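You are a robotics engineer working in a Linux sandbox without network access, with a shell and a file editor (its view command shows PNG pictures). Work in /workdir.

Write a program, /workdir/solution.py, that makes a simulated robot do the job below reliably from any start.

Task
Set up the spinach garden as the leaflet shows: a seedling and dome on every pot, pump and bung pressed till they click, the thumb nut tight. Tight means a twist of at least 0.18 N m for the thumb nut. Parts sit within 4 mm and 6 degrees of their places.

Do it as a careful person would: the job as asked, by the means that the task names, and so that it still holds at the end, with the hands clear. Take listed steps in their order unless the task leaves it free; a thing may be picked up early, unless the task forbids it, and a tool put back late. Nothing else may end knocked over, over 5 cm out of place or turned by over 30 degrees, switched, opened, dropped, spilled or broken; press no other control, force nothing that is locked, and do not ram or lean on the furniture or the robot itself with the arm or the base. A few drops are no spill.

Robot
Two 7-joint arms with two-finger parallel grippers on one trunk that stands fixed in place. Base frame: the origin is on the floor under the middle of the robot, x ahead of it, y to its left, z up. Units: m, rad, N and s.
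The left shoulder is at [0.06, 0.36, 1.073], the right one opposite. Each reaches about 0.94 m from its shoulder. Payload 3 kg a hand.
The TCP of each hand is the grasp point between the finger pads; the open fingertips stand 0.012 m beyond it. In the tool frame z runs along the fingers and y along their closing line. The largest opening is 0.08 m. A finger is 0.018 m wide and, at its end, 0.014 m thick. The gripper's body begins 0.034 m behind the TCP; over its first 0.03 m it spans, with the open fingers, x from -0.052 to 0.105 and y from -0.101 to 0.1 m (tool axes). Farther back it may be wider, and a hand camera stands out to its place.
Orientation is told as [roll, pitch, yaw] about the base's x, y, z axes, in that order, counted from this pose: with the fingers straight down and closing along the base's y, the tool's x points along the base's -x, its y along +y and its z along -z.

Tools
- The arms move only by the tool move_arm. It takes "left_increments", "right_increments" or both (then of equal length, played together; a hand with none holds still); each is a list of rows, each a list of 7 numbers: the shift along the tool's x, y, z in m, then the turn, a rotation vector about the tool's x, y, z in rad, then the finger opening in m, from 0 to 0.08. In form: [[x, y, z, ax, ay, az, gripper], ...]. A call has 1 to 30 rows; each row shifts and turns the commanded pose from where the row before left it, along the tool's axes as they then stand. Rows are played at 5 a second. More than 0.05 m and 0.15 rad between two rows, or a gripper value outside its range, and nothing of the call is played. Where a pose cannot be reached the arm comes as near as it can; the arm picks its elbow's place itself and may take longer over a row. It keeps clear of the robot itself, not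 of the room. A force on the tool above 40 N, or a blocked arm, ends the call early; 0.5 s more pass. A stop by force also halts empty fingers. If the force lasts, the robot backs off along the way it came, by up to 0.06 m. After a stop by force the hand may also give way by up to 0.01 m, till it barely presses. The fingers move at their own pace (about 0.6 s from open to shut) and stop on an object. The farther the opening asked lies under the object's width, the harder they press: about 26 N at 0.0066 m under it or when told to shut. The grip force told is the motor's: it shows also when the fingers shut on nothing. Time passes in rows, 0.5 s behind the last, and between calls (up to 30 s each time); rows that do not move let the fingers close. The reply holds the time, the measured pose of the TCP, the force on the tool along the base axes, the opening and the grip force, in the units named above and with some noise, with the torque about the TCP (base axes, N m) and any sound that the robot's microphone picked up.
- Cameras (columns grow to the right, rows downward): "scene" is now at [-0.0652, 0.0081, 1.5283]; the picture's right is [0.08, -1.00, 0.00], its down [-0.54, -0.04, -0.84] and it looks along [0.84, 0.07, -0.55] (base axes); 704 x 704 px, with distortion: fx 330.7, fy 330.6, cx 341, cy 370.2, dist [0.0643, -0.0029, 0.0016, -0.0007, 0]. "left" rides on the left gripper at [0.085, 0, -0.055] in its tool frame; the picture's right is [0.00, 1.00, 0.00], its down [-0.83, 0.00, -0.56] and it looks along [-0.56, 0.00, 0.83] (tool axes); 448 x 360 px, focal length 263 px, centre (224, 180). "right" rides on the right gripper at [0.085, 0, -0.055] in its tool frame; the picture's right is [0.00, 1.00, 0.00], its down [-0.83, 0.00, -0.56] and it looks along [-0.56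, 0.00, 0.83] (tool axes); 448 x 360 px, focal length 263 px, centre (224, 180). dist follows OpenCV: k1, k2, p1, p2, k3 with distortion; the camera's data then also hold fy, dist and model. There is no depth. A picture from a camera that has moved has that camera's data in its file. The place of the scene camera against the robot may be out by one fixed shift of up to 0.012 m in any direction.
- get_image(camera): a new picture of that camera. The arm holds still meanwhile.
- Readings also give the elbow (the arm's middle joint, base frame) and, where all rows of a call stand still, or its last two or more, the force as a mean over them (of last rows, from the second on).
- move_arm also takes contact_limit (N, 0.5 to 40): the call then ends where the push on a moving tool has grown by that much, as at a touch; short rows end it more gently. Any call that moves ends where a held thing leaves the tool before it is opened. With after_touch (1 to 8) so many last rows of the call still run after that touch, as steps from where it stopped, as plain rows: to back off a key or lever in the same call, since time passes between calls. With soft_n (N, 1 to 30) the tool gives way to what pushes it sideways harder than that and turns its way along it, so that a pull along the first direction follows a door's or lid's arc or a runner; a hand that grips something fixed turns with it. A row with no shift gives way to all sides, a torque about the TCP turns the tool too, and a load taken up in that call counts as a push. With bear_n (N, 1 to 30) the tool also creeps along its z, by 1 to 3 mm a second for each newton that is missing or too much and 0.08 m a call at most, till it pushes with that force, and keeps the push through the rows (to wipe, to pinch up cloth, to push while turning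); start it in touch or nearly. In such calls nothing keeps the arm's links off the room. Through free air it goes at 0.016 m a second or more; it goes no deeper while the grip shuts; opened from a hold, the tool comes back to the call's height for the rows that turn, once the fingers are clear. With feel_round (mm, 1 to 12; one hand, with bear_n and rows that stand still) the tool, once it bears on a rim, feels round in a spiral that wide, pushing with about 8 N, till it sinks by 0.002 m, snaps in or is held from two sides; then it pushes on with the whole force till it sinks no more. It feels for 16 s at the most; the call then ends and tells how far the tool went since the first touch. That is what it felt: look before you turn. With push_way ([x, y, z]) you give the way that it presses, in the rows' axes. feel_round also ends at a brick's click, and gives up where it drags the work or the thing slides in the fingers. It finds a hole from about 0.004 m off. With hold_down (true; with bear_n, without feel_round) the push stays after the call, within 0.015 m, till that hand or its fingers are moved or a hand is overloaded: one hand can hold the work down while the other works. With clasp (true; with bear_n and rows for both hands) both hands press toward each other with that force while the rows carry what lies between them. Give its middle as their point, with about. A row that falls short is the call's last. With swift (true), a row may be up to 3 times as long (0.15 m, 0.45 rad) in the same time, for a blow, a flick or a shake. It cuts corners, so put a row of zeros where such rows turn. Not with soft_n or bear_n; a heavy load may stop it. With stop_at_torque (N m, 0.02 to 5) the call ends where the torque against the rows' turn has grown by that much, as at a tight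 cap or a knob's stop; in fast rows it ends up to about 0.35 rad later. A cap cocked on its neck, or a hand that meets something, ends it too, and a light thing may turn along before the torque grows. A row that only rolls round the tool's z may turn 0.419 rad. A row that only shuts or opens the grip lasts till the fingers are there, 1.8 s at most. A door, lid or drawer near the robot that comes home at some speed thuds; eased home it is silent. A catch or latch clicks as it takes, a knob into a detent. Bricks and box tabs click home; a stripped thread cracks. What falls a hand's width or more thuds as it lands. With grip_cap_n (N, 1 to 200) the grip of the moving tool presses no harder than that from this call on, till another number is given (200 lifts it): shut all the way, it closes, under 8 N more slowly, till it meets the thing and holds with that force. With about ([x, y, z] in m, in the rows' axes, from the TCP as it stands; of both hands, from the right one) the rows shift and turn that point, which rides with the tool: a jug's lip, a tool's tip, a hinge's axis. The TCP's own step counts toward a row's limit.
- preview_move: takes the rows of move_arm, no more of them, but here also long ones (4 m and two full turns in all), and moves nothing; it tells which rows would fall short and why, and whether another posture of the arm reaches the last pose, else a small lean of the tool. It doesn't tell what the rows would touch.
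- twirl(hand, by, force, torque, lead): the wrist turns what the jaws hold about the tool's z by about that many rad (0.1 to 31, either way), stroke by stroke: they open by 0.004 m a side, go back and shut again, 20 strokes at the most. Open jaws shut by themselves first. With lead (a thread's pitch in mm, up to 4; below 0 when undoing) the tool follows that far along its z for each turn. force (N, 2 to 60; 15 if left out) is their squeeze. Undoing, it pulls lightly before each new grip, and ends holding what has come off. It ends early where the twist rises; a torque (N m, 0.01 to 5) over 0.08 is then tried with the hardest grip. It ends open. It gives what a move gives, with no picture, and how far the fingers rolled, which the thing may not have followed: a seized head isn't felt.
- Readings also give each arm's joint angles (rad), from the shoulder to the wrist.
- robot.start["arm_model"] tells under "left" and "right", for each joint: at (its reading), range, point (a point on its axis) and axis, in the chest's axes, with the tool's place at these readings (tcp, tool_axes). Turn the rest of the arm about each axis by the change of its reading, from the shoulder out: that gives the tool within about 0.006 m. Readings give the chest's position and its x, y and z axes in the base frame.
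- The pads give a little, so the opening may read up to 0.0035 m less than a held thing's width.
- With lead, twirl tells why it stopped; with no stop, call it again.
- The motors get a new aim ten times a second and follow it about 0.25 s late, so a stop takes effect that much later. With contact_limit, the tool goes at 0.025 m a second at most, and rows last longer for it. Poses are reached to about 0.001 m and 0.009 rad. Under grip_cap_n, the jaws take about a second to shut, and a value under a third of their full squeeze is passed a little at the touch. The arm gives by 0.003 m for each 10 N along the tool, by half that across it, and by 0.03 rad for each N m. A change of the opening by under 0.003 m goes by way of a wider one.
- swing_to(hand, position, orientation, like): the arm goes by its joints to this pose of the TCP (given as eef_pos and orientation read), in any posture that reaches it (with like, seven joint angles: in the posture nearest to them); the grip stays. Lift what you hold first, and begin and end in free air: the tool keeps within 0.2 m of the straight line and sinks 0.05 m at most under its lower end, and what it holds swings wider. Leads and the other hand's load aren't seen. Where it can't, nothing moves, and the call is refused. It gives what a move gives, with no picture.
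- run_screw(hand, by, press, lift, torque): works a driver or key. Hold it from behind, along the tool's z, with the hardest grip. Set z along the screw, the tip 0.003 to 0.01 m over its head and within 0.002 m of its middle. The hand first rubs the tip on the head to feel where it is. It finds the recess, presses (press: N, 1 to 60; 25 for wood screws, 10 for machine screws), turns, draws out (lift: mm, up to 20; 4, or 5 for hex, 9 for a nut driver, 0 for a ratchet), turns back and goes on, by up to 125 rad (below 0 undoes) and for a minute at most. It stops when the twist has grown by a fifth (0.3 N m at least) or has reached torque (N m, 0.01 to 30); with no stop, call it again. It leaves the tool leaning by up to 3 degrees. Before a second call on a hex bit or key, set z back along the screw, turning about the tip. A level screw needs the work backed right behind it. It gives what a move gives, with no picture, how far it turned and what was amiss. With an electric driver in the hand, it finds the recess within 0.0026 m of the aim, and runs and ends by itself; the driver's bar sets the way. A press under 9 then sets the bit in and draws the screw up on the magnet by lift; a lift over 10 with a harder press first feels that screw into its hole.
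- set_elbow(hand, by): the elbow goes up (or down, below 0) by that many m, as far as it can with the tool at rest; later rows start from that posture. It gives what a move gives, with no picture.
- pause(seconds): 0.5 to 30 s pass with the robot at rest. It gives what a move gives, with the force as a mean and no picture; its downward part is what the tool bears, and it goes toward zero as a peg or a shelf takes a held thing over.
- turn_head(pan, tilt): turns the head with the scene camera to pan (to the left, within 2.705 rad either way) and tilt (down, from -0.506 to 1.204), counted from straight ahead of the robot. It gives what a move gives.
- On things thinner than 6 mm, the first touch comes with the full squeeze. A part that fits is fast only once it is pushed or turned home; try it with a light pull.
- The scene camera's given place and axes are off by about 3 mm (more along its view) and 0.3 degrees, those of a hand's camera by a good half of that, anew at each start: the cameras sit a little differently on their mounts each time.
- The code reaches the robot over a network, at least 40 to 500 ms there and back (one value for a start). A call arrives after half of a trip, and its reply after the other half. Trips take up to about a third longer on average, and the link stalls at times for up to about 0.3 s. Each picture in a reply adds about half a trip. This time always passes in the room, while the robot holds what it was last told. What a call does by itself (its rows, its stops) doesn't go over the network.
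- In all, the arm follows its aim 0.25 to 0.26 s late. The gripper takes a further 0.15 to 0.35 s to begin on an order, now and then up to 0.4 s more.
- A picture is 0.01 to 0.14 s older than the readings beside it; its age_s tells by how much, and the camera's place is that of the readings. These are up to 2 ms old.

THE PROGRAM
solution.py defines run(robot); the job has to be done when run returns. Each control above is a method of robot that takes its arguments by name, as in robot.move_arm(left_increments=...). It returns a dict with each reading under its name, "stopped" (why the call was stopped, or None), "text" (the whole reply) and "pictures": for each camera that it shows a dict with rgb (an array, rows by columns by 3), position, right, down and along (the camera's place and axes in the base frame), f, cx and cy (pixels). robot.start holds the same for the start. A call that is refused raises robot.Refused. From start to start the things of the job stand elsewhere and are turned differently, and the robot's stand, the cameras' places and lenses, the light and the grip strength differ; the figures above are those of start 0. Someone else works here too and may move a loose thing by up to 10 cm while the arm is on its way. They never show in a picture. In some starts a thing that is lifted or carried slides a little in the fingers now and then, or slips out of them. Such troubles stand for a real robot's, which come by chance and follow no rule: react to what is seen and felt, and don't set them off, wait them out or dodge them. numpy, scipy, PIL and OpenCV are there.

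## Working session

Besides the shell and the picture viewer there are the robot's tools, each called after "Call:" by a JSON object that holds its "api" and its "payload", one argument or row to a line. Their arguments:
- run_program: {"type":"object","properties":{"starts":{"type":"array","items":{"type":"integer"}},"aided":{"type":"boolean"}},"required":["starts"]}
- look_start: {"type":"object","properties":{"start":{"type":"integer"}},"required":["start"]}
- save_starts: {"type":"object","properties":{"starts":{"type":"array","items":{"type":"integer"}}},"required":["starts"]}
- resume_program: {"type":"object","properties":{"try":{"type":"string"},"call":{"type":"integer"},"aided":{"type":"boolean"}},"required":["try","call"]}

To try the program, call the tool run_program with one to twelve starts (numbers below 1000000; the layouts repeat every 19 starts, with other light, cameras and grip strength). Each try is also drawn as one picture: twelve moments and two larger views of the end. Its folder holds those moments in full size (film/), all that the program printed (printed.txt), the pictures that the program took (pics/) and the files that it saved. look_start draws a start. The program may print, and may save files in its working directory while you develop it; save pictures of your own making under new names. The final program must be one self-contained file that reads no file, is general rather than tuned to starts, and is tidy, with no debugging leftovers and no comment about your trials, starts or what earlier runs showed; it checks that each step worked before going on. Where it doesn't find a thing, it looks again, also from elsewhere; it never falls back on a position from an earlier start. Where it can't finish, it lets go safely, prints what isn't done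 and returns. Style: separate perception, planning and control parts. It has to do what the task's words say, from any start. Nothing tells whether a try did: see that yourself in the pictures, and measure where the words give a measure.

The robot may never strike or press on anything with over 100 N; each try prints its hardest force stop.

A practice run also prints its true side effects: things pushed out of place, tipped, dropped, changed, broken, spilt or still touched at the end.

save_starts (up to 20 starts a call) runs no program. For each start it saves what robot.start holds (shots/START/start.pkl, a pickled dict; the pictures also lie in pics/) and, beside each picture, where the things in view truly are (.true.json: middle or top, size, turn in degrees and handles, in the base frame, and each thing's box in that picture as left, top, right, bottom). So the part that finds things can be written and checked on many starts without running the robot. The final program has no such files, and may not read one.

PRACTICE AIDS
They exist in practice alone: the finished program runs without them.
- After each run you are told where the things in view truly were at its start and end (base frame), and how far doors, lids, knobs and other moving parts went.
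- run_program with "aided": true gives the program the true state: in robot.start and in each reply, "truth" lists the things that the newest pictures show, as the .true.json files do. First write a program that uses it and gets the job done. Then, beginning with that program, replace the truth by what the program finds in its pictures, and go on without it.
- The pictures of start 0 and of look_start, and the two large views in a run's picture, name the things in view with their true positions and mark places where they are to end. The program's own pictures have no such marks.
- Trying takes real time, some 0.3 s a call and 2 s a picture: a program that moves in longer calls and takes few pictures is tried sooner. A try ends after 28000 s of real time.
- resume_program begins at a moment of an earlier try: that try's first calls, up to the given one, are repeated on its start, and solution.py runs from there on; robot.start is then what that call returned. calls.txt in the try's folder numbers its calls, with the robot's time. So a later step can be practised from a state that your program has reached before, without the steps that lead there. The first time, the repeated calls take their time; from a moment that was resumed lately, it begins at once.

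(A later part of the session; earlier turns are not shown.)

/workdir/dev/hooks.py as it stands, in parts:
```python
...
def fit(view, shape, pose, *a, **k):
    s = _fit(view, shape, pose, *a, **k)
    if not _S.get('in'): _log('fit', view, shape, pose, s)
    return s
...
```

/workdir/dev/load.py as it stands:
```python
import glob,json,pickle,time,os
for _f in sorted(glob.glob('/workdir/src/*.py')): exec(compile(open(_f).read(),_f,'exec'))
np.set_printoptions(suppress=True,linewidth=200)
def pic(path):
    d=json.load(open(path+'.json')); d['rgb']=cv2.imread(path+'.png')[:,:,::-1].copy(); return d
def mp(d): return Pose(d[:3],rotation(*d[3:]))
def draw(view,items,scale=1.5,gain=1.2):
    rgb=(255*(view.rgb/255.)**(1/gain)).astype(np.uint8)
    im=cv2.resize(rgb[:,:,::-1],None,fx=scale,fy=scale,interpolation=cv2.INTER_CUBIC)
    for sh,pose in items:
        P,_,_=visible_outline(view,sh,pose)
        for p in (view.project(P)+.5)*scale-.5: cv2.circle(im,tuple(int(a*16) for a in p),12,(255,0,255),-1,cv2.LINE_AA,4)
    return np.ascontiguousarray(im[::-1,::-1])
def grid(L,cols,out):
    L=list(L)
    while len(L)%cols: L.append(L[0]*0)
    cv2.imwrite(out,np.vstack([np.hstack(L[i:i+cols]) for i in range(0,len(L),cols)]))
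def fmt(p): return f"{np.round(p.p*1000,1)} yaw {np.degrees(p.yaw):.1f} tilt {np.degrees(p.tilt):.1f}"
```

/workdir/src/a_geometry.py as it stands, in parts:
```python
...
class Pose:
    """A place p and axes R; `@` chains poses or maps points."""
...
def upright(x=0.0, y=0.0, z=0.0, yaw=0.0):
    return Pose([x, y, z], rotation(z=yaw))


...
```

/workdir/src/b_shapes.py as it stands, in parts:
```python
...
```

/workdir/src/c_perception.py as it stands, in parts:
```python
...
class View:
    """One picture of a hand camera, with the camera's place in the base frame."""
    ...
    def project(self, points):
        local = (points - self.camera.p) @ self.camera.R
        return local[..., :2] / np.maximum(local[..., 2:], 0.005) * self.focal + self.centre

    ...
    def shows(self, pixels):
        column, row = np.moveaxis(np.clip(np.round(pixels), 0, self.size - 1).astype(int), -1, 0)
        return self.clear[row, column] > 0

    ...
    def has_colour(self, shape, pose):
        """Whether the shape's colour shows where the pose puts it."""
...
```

View /workdir/tmp/a.png

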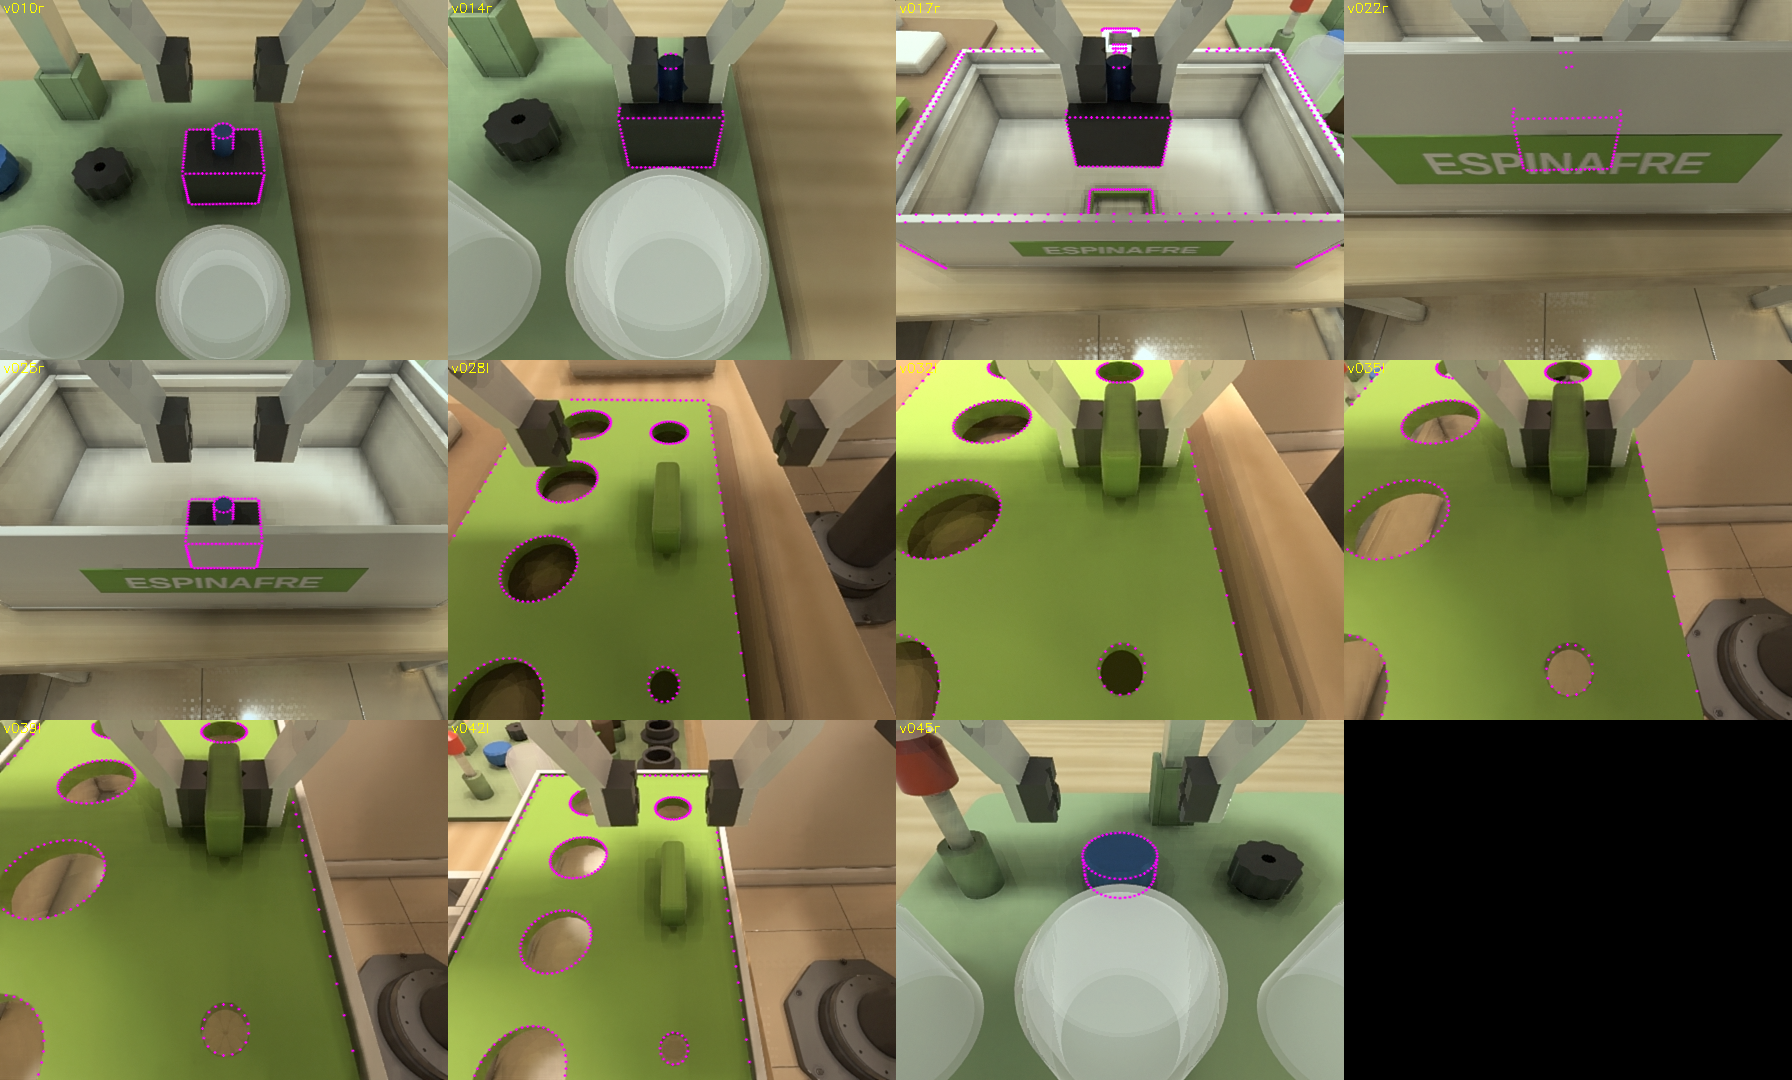

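```bash
cd /workdir/dev; cat > t5.py <<'E'
from load import *
d=pic('../runs/012_start0/v303r'); v=View(d,d['opening'],Pose(d['mount'][0],np.array(d['mount'][1])))
g=upright(.6375,.0194,.74,-.0244)
px=v.project(g@GARDEN.spots); ok=v.shows(px); print(np.round(px[ok]),[v.image[int(p[1]),int(p[0])].round() for p in px[ok]],v.has_colour(GARDEN,g))
s=fit(v,GARDEN,g); print(fmt(s.pose),s.match)
im=draw(v,[],1.3)
for p in px[ok]: cv2.circle(im,(int((448-p[0])*1.3),int((360-p[1])*1.3)),4,(255,0,255),1)
cv2.imwrite('../tmp/a.png',im)
E
python3 t5.py
```

```text
[[270. 147.]
 [263. 205.]
 [258. 258.]
 [253. 298.]
 [250. 322.]
 [168. 147.]
 [176. 205.]
 [183. 258.]
 [188. 298.]
 [192. 322.]] [array([61., 88., 33.], dtype=float32), array([145., 161., 134.], dtype=float32), array([148., 167., 139.], dtype=float32), array([164., 180., 159.], dtype=float32), array([172., 187., 168.], dtype=float32), array([ 72., 103.,  37.], dtype=float32), array([68., 99., 36.], dtype=float32), array([152., 166., 142.], dtype=float32), array([156., 173., 149.], dtype=float32), array([167., 186., 162.], dtype=float32)] False
[637.6  20.  740. ] yaw -1.4 tilt 0.0 0.5545518398284912
```

View /workdir/tmp/a.png

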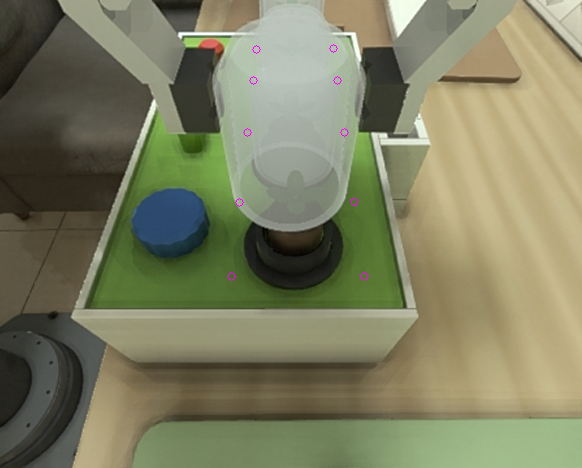

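```bash
cd /workdir && ls && wc -l src/*.py && cat src/a_geometry.py src/b_shapes.py
```

```text
build.py
crop.py
dev
geo.py
kin.py
lib0.py
mont.py
pics
runs
shots
solution.py
src
start0
tmp
   90 src/a_geometry.py
  168 src/b_shapes.py
  250 src/c_perception.py
  116 src/d_planning.py
   84 src/e_arm.py
  159 src/f_job.py
  867 total
"""Sets up the spinach garden in the order of its leaflet.

The file has five parts: geometry, the shapes of the kit, perception (fitting
those shapes to the hand cameras' pictures), planning (grips, reach and ways)
and control (arm motions, and the job that strings them together).
Units are m, rad and N; sizes of shapes are written in mm.
"""
import re

import cv2
import numpy as np
from scipy.spatial.transform import Rotation

MM = 0.001
QUARTER = np.pi / 2


class Trouble(Exception):
    """A step did not work out."""


# =============================================================================
# Geometry
# =============================================================================

def rotation(x=0.0, y=0.0, z=0.0):
    """Matrix of a rotation vector."""
    return Rotation.from_rotvec([x, y, z]).as_matrix()


def rotation_vector(matrix):
    return Rotation.from_matrix(matrix).as_rotvec()


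def wrap(angle, period=2 * np.pi):
    return (angle + period / 2) % period - period / 2


class Pose:
    """A place p and axes R; `@` chains poses or maps points."""

    def __init__(self, p=(0, 0, 0), R=None):
        self.p = np.array(p, float)
        self.R = np.eye(3) if R is None else R

    def __matmul__(self, other):
        if isinstance(other, Pose):
            return Pose(self.R @ other.p + self.p, self.R @ other.R)
        return np.asarray(other, float) @ self.R.T + self.p

    def inverse(self):
        return Pose(-self.R.T @ self.p, self.R.T)

    def moved(self, x=0.0, y=0.0, z=0.0):
        return Pose(self.p + [x, y, z], self.R)

    def at_height(self, z):
        return Pose([self.p[0], self.p[1], z], self.R)

    def nudged(self, step, frame):
        """Shifted by step[:3] and turned by step[3:] in the frame's axes, about its origin."""
        turn = rotation(*(frame.R @ step[3:]))
        return Pose(frame.p + turn @ (self.p - frame.p) + frame.R @ step[:3], turn @ self.R)

    @property
    def yaw(self):
        return float(np.arctan2(self.R[1, 0] - self.R[0, 1], self.R[0, 0] + self.R[1, 1]))

    @property
    def tilt(self):
        return float(np.arccos(np.clip(self.R[2, 2], -1, 1)))


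def upright(x=0.0, y=0.0, z=0.0, yaw=0.0):
    return Pose([x, y, z], rotation(z=yaw))


def apart(a, b):
    """Level distance between two poses."""
    return float(np.hypot(*(a.p - b.p)[:2]))


FINGERS_DOWN = np.diag([-1.0, 1.0, -1.0])


def tool_pose(p, yaw=0.0, lean=0.0):
    """Tool at p with the fingers down, then leaning ahead and turned about the vertical."""
    return Pose(p, rotation(z=yaw) @ rotation(y=-lean) @ FINGERS_DOWN)


# =============================================================================
# Shapes of the kit
# Each has its origin in the middle of its underside, x to its back, z up.
# =============================================================================

def line_samples(a, b, spacing=2 * MM, most=30):
    """Points along a straight edge, and its direction at each."""
    a, b = np.asarray(a, float), np.asarray(b, float)
    length = np.linalg.norm(b - a)
    count = int(np.clip(length / spacing, 3, most))
    share = (np.arange(count) + 0.8) / (count + 0.6)
    return a + share[:, None] * (b - a), np.tile((b - a) / length, (count, 1))


class Block:
    """A box, or a box-shaped hole. `edges` names the crisp ones: top, bottom, sides."""

    def __init__(self, x, y, depth, width, low, high, edges="", hole=False):
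        self.middle = np.array([x, y, (low + high) / 2]) * MM
        self.half = np.array([depth, width, high - low]) * MM / 2
        self.edges, self.hole = edges, hole

    def contains(self, points, margin):
        return (np.abs(points - self.middle) < self.half - margin).all(-1)

    def samples(self, eye):
        ring = [(1, 1), (1, -1), (-1, -1), (-1, 1), (1, 1)]
        ends = []
        for a, b in zip(ring, ring[1:]):
            ends += [((*a, 1), (*b, 1))] * ("t" in self.edges)
            ends += [((*a, -1), (*b, -1))] * ("b" in self.edges)
            ends += [((*a, -1), (*a, 1))] * ("s" in self.edges)
        return [line_samples(self.middle + self.half * a, self.middle + self.half * b) for a, b in ends]


class Round:
    """An upright cylinder or cone, or such a hole."""

    def __init__(self, x, y, r_low, r_high, low, high, edges="", hole=False):
        self.axis = np.array([x, y]) * MM
        self.radii = np.array([r_low, r_high]) * MM
        self.heights = np.array([low, high]) * MM
        self.edges, self.hole = edges, hole

    def radius(self, z):
        (r0, r1), (z0, z1) = self.radii, self.heights
        return r0 + (z - z0) * (r1 - r0) / (z1 - z0)

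    def contains(self, points, margin):
        z = points[..., 2]
        off = np.hypot(points[..., 0] - self.axis[0], points[..., 1] - self.axis[1])
        return (z > self.heights[0] + margin) & (z < self.heights[1] - margin) & (off < self.radius(z) - margin)

    def samples(self, eye):
        found = []
        for name, r, z in zip("bt", self.radii, self.heights):
            if name in self.edges:
                a = np.linspace(0, 2 * np.pi, int(np.clip(np.pi * r / MM, 16, 48)), endpoint=False)
                points = np.c_[self.axis + r * np.c_[np.cos(a), np.sin(a)], np.full(len(a), z)]
                found.append((points, np.c_[-np.sin(a), np.cos(a), 0 * a]))
        if "s" in self.edges:
            dx, dy = eye[:2] - self.axis
            spread = np.arccos(np.clip(self.radius(eye[2]) / max(np.hypot(dx, dy), MM), -1, 1))
            for a in np.arctan2(dy, dx) + np.array([spread, -spread]):
                out = np.array([np.cos(a), np.sin(a)])
                found.append(line_samples(*[(*(self.axis + r * out), z) for r, z in zip(self.radii, self.heights)]))
        return found


class Shape:
    """Solids and holes, laid on each other in order."""

    SIGHT_STEPS = np.r_[np.arange(0.8, 12, 0.8), np.arange(12, 130, 2.5)] * MM

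    def __init__(self, name, pieces, colour=None, spots=(), is_round=False):
        self.name, self.pieces, self.is_round = name, pieces, is_round
        self.colour, self.spots = colour, np.array(spots, float).reshape(-1, 3) * MM

    def hides(self, points, eye):
        """Which points this shape covers from the eye (all in the shape's frame)."""
        sight = eye - points
        sight /= np.linalg.norm(sight, axis=1, keepdims=True)
        probes = points[:, None] + sight[:, None] * self.SIGHT_STEPS[:, None]
        solid = np.zeros(probes.shape[:2], bool)
        for piece in self.pieces:
            if piece.hole:
                solid &= ~piece.contains(probes, -0.2 * MM)
            else:
                solid |= piece.contains(probes, 0.2 * MM)
        return solid.any(1)

    def outline(self, eye):
        """Edge points seen from the eye, and the edges' directions there."""
        found = [edge for piece in self.pieces for edge in piece.samples(eye)]
        points, directions = (np.vstack(column) for column in zip(*found))
        seen = ~self.hides(points, eye)
        return points[seen], directions[seen]


def ring(radius, z, count=8):
    return [(radius * np.cos(a), radius * np.sin(a), z) for a in np.linspace(0, 2 * np.pi, count, endpoint=False)]


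POT_HOLES = [(20, y) for y in (84, 28, -28, -84)]
STICK_HOLE, BUNG_HOLE, DECK_HANDLE = (-38, 75), (-38, -75), (-38, 0)
CRADLE, SOCKET, LAMP_HOLE = (-36, 0), (87, 0), (68, 0)
RIM_HEIGHT, LEDGE_HEIGHT, DECK_TOP = 76, 66, 74

TANK_PIECES = [
    Block(0, 0, 144, 242, 0, RIM_HEIGHT, "ts"), Block(0, 0, 136.2, 234.2, LEDGE_HEIGHT, RIM_HEIGHT, "t", hole=True),
    Block(0, 0, 127, 225, 8, LEDGE_HEIGHT, hole=True),
    Block(*SOCKET, 30.2, 30.2, 0, RIM_HEIGHT, "t"), Block(*SOCKET, 18.7, 18.7, 20, RIM_HEIGHT, "t", hole=True)]
TANK = Shape("tank", TANK_PIECES + [
    Block(*CRADLE, 37.4, 47.3, 8, 16, "t"), Block(*CRADLE, 31.7, 41.7, 8, 16, hole=True)],
    "pale", [(x, y, RIM_HEIGHT) for x in (-70, 70) for y in (-90, -30, 30, 90)])


def deck_pieces(z, edges):
    holes = [(*hole, 17) for hole in POT_HOLES] + [(*STICK_HOLE, 5.5), (*BUNG_HOLE, 12.6)]
    return ([Block(0, 0, 134, 232.2, z, z + 8, edges)]
            + [Round(x, y, r, r, z, z + 8, "t", hole=True) for x, y, r in holes]
            + [Block(*DECK_HANDLE, 11.4, 43, z + 8, z + 27.7)])


DECK_SPOTS = [(x, y) for x in (-8, 52) for y in (-100, -56, 0, 56, 100)]
DECK = Shape("deck", deck_pieces(0, "t"), "green", [(*spot, 8) for spot in DECK_SPOTS])
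GARDEN = Shape("tank with its deck", TANK_PIECES + deck_pieces(LEDGE_HEIGHT, ""), "green",
               [(*spot, DECK_TOP) for spot in DECK_SPOTS])
LAMP = Shape("lamp", [
    Block(0, 0, 65.2, 200.3, 2, 16, "t"), Block(58.2, 0, 51.2, 32.1, 0, 18, "ts"),
    Block(*LAMP_HOLE, 12.6, 12.6, 0, 18, "t", hole=True)],
    "pale", [(x, y, 16) for x in (-15, 15) for y in (-70, -25, 25, 70)])
PUMP = Shape("pump", [Block(0, 0, 29.2, 39.2, 0, 29.8, "tbs"), Round(0, 0, 4.9, 4.9, 29.8, 43.5, "ts")],
             "black", [(x, y, 29.6) for x in (-10, 10) for y in (-14, 14)])
BUNG = Shape("bung", [Round(0, 0, 12, 12, 0, 7.8), Round(0, 0, 16.7, 16.7, 7.8, 19.1, "tbs")],
             "blue", ring(9, 19), is_round=True)
STICK = Shape("level stick", [Round(0, 0, 4.7, 4.7, 0, 25), Round(0, 0, 4.7, 4.7, 25, 50.5, "s"),
                              Round(0, 0, 9.2, 9.2, 50.5, 63, "tbs")], "red", ring(4, 63), is_round=True)
POT = Shape("pot", [Round(0, 0, 14.4, 15.9, 0, 32.2, "s"), Round(0, 0, 23.4, 23.4, 32.2, 35.1, "tb"),
                    Round(0, 0, 17.2, 17.2, 35.1, 45, "ts"), Round(0, 0, 13.3, 13.3, 3, 45, "t", hole=True)],
            "black", ring(15, 45), is_round=True)
SEEDLING = Shape("seedling", [Round(0, 0, 10.9, 11.2, 0, 16), Round(0, 0, 11.2, 12, 16, 51, "ts")],
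                 "brown", ring(0, 42, 1) + ring(5, 40, 4), is_round=True)
DOME = Shape("dome", [Round(0, 0, 22.1, 22.1, 0, 44, "bs"), Round(0, 0, 22.1, 16, 44, 50.2, "ts")],
             "pale", ring(9, 50), is_round=True)
POST = Shape("post", [Block(0, 0, 17.5, 17.5, 0, 35), Block(0, 0, 17.5, 17.5, 35, 175.4, "ts"),
                      Block(0, 0, 11.7, 11.7, 175.4, 191.7, "ts"), Round(0, 0, 3, 3, 191.7, 204.5, "s")])
NUT = Shape("thumb nut", [Round(0, 0, 7, 7, 0, 3.5), Round(0, 0, 14.4, 14.4, 3.5, 16, "tbs"),
                          Round(0, 0, 2.8, 2.8, 0, 16, "t", hole=True)], "black", ring(8, 16), is_round=True)

# The kit's tray: where it holds its parts, from the middle of the row of pots.
TRAY_COLUMNS = (-102, -34, 34, 102)
TRAY_PLACES = {
    POT: [(0, y) for y in TRAY_COLUMNS], SEEDLING: [(67, y) for y in TRAY_COLUMNS],
    DOME: [(135.2, y) for y in TRAY_COLUMNS], PUMP: [(203.2, -102)], NUT: [(203.2, -34)],
    BUNG: [(203.2, 34)], STICK: [(203.2, 102)], POST: [(270.4, 0)]}
TRAY = Shape("tray", [piece for y in TRAY_COLUMNS for piece in (
    Round(0, y, 23.4, 23.4, 32.2, 35.1, "t"), Round(0, y, 17.2, 17.2, 35.1, 45),
    Round(67, y, 15.4, 15.4, 0, 16, "ts"), Round(67, y, 11.2, 12, 16, 51, "s"),
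    Round(135.2, y, 22.1, 22.1, 0, 44, "bs"))] + [
    Block(203.2, -102, 29.2, 39.2, 0, 29.6, "t"), Round(203.2, -34, 14.4, 14.4, 3.5, 16, "t"),
    Round(203.2, 34, 16.7, 16.7, 7.8, 19.1, "t"), Round(203.2, 102, 9.2, 9.2, 50.5, 63, "tbs"),
    Block(270.4, 0, 26.7, 26.7, 0, 34.3, "ts")], "black", [(0, y, 40) for y in TRAY_COLUMNS])

# Heights over the table at which the kit is laid out.
TRAY_LEVEL, DECK_LEVEL, LAMP_LEVEL = 8 * MM, 16 * MM, 8 * MM
```

```bash
cd /workdir && cat src/c_perception.py
```

```text
# =============================================================================
# Perception
# =============================================================================

# The hand camera in the tool frame: its axes are the picture's right, down and along.
CAMERA = Pose([0.085, 0, -0.0558], np.array([[0, -0.8269, -0.5624], [1, 0, 0], [0, -0.5624, 0.8269]]))
# Dark outline of one finger pad in the tool frame, with the fingers wide open.
PAD_OUTLINE = MM * np.array([
    (9, 38.66, 9.05), (9, 49.62, 9.03), (9, 49.21, -5.46), (-9, 48.27, -5.77), (-9, 40.39, -5.58), (-9, 40.22, 0.97)])
WIDE_OPEN = 0.08

# How loosely a fit may move a pose: shifts along, and turns about, x, y and z.
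ON_LEVEL = np.array([0.02, 0.02, 1e-6, 1e-6, 1e-6, 0.1])
ANY_HEIGHT = np.array([0.02, 0.02, 0.01, 1e-6, 1e-6, 0.1])
ANY_WAY = np.array([0.01, 0.01, 0.01, 0.1, 0.1, 0.1])

COLOURS = {
    "black": lambda r, g, b, level: max(r, g, b) < 0.62 * level,
    "pale": lambda r, g, b, level: r + g + b > 1.7 * level and b > 0.45 * max(r, g),
    "green": lambda r, g, b, level: g > 0.95 * r and g > 1.6 * b,
    "blue": lambda r, g, b, level: b > 1.25 * r,
    "red": lambda r, g, b, level: r > 1.9 * g,
    "brown": lambda r, g, b, level: r > 1.08 * g and g < 0.8 * level,
}


class View:
    """One picture of a hand camera, with the camera's place in the base frame."""

    BINS = 8

    def __init__(self, picture, opening, mount):
        left, _, right = np.linalg.svd(np.array([picture[axis] for axis in ("right", "down", "along")]).T)
        told = Pose(picture["position"], left @ right)
        self.tool = told @ CAMERA.inverse()
        self.camera = told @ mount
        self.focal = float(picture["f"])
        self.centre = np.array([picture["cx"], picture["cy"]]) - 0.5
        self.rgb = np.asarray(picture["rgb"])
        self.image = cv2.GaussianBlur(self.rgb.astype(np.float32), (0, 0), 0.7)
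        self.size = np.array(self.image.shape[1::-1])
        self.level = float(np.median(self.image[..., 1]))
        self.clear = self.mask_fingers(opening)
        self.responses = None

    def project(self, points):
        local = (points - self.camera.p) @ self.camera.R
        return local[..., :2] / np.maximum(local[..., 2:], 0.005) * self.focal + self.centre

    def mask_fingers(self, opening):
        clear = np.zeros(self.image.shape[:2], np.uint8)
        clear[3:-3, 3:-3] = 1
        pad = [(y, z) for y in (-2, 15.5) for z in (-7, 10.5)]
        shank = [(6, -5), (15.5, -5), (18, -35), (32, -35)]
        for side in (-1, 1):
            for section in (pad, shank):
                corners = [(x * MM, side * (opening / 2 + y * MM), z * MM) for x in (-10, 10) for y, z in section]
                pixels = np.round(self.project(self.tool @ corners)).astype(np.int32)
                cv2.fillConvexPoly(clear, cv2.convexHull(pixels), 0)
        return clear

    def shows(self, pixels):
        column, row = np.moveaxis(np.clip(np.round(pixels), 0, self.size - 1).astype(int), -1, 0)
        return self.clear[row, column] > 0

    def edge_pixels(self, points, directions):
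        """Pixels of edge points, and the edges' normals in the picture."""
        pixels = self.project(points)
        along = self.project(points + 0.1 * MM * directions) - pixels
        along /= np.linalg.norm(along, axis=1, keepdims=True) + 1e-12
        return pixels, np.c_[-along[:, 1], along[:, 0]]

    def nearest_edges(self, pixels, normals, reach):
        """For each pixel: how far along its normal an edge lies, and how plain it is (0 to 1)."""
        steps = np.arange(-reach - 1, reach + 1.01, 0.5)
        along = np.c_[-normals[:, 1], normals[:, 0]]
        profile = 0
        for side in (-1, 0, 1):
            grid = (pixels[:, None] + normals[:, None] * steps[:, None] + side * along[:, None]).astype(np.float32)
            profile = profile + cv2.remap(self.image, grid[..., 0], grid[..., 1], cv2.INTER_LINEAR,
                                          borderMode=cv2.BORDER_REPLICATE) / 3
        slope = np.linalg.norm(profile[:, 2:] - profile[:, :-2], axis=2)
        steps, inner = steps[1:-1], slope[:, 1:-1]
        peaks = (inner >= slope[:, 2:]) & (inner >= slope[:, :-2])
        merit = np.where(peaks, np.sqrt(inner) * np.exp(-(steps[1:-1] / reach) ** 2), 0)
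        rows, best = np.arange(len(pixels)), merit.argmax(1) + 1
        before, peak, after = (slope[rows, best + shift] for shift in (-1, 0, 1))
        offsets = steps[best] + np.clip(0.25 * (before - after) / np.minimum(before - 2 * peak + after, -1e-6), -1, 1)
        contrast = peak / (profile[rows, best + 1].mean(1) + 25)
        return offsets, np.where(merit.max(1) > 0, np.clip((contrast - 0.02) / 0.05, 0, 1), 0)

    def edge_responses(self):
        """For each of some normal directions: how plain an edge runs near each pixel."""
        if self.responses is None:
            gx, gy = (cv2.Sobel(self.image, cv2.CV_32F, *order, scale=1 / 8) for order in ((1, 0), (0, 1)))
            scale = self.image.mean(2) + 25
            angles = np.arange(self.BINS) * np.pi / self.BINS
            slopes = [np.linalg.norm(np.cos(a) * gx + np.sin(a) * gy, axis=2) / scale for a in angles]
            self.responses = []
            for index, slope in enumerate(slopes):
                plain = np.clip((slope - 2 * slopes[index - self.BINS // 2] - 0.01) / 0.06, 0, 1)
                spread = cv2.GaussianBlur(cv2.dilate(plain, np.ones((3, 3))), (0, 0), 1.2)
                self.responses.append(np.where(self.clear, spread, 0.25))
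            self.responses = np.array(self.responses, np.float32)
        return self.responses

    def has_colour(self, shape, pose):
        """Whether the shape's colour shows where the pose puts it."""
        if shape.colour is None:
            return True
        pixels = self.project(pose @ shape.spots)
        pixels = np.round(pixels[self.shows(pixels)]).astype(int)
        if len(pixels) == 0:
            return False
        return bool(COLOURS[shape.colour](*np.median(self.image[pixels[:, 1], pixels[:, 0]], axis=0), self.level))


class Sighting:
    """A fitted pose, the share of its outline that the picture bears out, and the share that is in view."""

    def __init__(self, pose, match, in_view):
        self.pose, self.match, self.in_view = pose, match, in_view


def robust_step(slopes, offsets, weights, leeway, drift, reach):
    """Least-squares step that brings model edges onto picture edges, held back by the leeway."""
    step = np.zeros(len(leeway))
    for _ in range(5):
        trust = weights / (1 + ((offsets - slopes @ step) / (0.3 * reach)) ** 2)
        normal = slopes.T @ (slopes * trust[:, None]) + np.diag(leeway ** -2.0)
        step = np.linalg.solve(normal, slopes.T @ (trust * offsets) - drift / leeway ** 2)
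    return step


def visible_outline(view, shape, pose, covers=()):
    """Edge points and directions of a shape in the base frame, and the share of them in view."""
    points, directions = shape.outline(pose.inverse() @ view.camera.p)
    points, directions = pose @ points, directions @ pose.R.T
    seen = view.shows(view.project(points))
    for other, place in covers:
        if seen.any():
            back = place.inverse()
            seen[seen] = ~other.hides(back @ points[seen], back @ view.camera.p)
    return points[seen], directions[seen], float(seen.mean()) if len(seen) else 0.0


def fit(view, shape, pose, leeway=ON_LEVEL, frame=None, covers=(), reaches=(5, 3, 2, 1.5)):
    """Refines a pose on the picture's edges; `covers` are shapes that may stand in front."""
    frame = frame or Pose(pose.p)
    start, drift = pose, np.zeros(6)
    for reach in reaches:
        points, directions, in_view = visible_outline(view, shape, pose, covers)
        if len(points) < 12:
            return Sighting(pose, 0.0, in_view)
        pixels, normals = view.edge_pixels(points, directions)
        offsets, weights = view.nearest_edges(pixels, normals, reach)
        motions = [np.tile(axis, (len(points), 1)) for axis in frame.R.T]
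        motions += [np.cross(axis, points - frame.p - frame.R @ drift[:3]) for axis in frame.R.T]
        slopes = np.array([((view.project(points + 1e-6 * m) - pixels) * normals).sum(1) / 1e-6 for m in motions]).T
        if shape.is_round:
            slopes[:, 3:] -= np.outer(slopes[:, 3:] @ (frame.R.T @ pose.R[:, 2]), frame.R.T @ pose.R[:, 2])
        step = robust_step(slopes, offsets, weights, leeway, drift, reach)
        drift = drift + step
        pose = start.nudged(drift, frame)
    match = float(np.mean(np.minimum(2 * weights, 1) * (np.abs(offsets - slopes @ step) < 0.9)))
    return Sighting(pose, match, in_view)


def outline_scores(view, shape, pose, shifts, covers=()):
    """How well the picture's edges agree with the shape at each of some shifts of its pose."""
    points, directions = shape.outline(pose.inverse() @ view.camera.p)
    points, directions = pose @ points, directions @ pose.R.T
    for other, place in covers:
        back = place.inverse()
        seen = ~other.hides(back @ points, back @ view.camera.p)
        points, directions = points[seen], directions[seen]
    if len(points) == 0:
        return np.zeros(len(shifts))
    stride = max(1, len(points) // 120)
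    points, directions = points[::stride], directions[::stride]
    normals = view.edge_pixels(points, directions)[1]
    bins = np.round(np.arctan2(normals[:, 1], normals[:, 0]) * View.BINS / np.pi).astype(int) % View.BINS
    local, steps = (np.float32(v @ view.camera.R).T for v in (points - view.camera.p, shifts))
    scale = np.float32(view.focal) / np.maximum(local[2] + steps[2][:, None], np.float32(0.005))
    column, row = (np.clip((local[k] + steps[k][:, None]) * scale + np.float32(view.centre[k] + 0.5),
                           0, int(view.size[k]) - 1).astype(np.int32) for k in (0, 1))
    return view.edge_responses()[bins, row, column].mean(1)


def search(view, shape, guess, radius, turn=0.0, covers=(), leeway=ON_LEVEL, keep=4):
    """Sightings of an upright shape within a radius and a turn of a guess, the best first."""
    distance = np.linalg.norm(guess.p - view.camera.p)
    pitch = 2.5 * distance / view.focal
    extent = np.abs(shape.outline(guess.inverse() @ view.camera.p)[0][:, :2]).max()
    yaws = np.linspace(-turn, turn, 2 * int(turn * extent / pitch / 1.5) + 1) if turn else [0.0]
    tiles = int(np.ceil(radius / max(0.03, extent)))
    half = radius / tiles
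    offsets = np.linspace(-half, half, 2 * int(np.ceil(half / pitch)) + 1)
    shifts = np.array([(x, y, 0) for x in offsets for y in offsets])
    middles = (2 * np.arange(tiles) + 1 - tiles) * half
    hits = []
    for x, y, yaw in ((x, y, yaw) for x in middles for y in middles for yaw in yaws):
        pose = upright(guess.p[0] + x, guess.p[1] + y, guess.p[2], guess.yaw + (yaw if len(yaws) > 1 else 0))
        scores = outline_scores(view, shape, pose, shifts, covers)
        hits += [(scores[i], pose.moved(*shifts[i])) for i in np.argsort(-scores)[:12]]
    tried, found = [], []
    for _, pose in sorted(hits, key=lambda hit: -hit[0]):
        if len(tried) == keep:
            break
        if all(apart(pose, other) > 2.5 * pitch for other in tried) and view.has_colour(shape, pose):
            tried.append(pose)
            found.append(fit(view, shape, pose, leeway, covers=covers))
    return sorted(found, key=lambda sighting: -sighting.match * min(1.0, 0.4 + sighting.in_view))


def mount_from_fingers(picture, opening):
    """How a hand camera sits on its mount, from where its wide open finger pads show; None if unclear."""
    edges = [line_samples(*(np.array(ends) + [0, (opening - WIDE_OPEN) / 2, 0]) * [1, side, 1], spacing=0.6 * MM, most=14)
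             for side in (-1, 1) for ends in zip(PAD_OUTLINE, PAD_OUTLINE[1:])]
    view = View(picture, opening, Pose())
    told = view.camera
    points = view.tool @ np.vstack([edge[0][2:-2] for edge in edges])
    directions = np.vstack([edge[1][2:-2] for edge in edges]) @ view.tool.R.T
    normals = view.edge_pixels(points, directions)[1]

    def pixels_at(drift):
        view.camera = told @ Pose(drift[:3], rotation(*drift[3:]))
        return view.project(points)

    def darkness(drift):
        pixels = pixels_at(drift)
        inward = normals * np.sign((points - view.tool.p) @ view.tool.R[:, 1])[:, None]
        sides = [np.clip(pixels + 2 * way * inward, 0, view.size - 1).astype(int) for way in (-1, 1)]
        outer, inner = (view.image[side[:, 1], side[:, 0]].sum(1) + 30 for side in sides)
        return np.minimum(np.log(outer / inner), 0.6).mean()

    across, along = np.arange(-5, 5.1) * MM, np.arange(-7, 7.1) * MM
    drift = max((np.array([x, y, z, 0, 0, 0]) for x in across for y in across for z in along), key=darkness)
    leeway = np.array([0.003, 0.003, 0.003, 0.0005, 0.0005, 0.002])
    for reach in (3, 2, 1.5):
        pixels = pixels_at(drift)
        offsets, weights = view.nearest_edges(pixels, normals, reach)
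        slopes = np.array([((pixels_at(drift + 1e-6 * e) - pixels) * normals).sum(1) / 1e-6 for e in np.eye(6)]).T
        step = robust_step(slopes, offsets, weights, leeway, drift, reach)
        drift = drift + step
    if np.mean((weights > 0.5) & (np.abs(offsets - slopes @ step) < 0.7)) < 0.7:
        return None
    return Pose(drift[:3], rotation(*drift[3:]))
```

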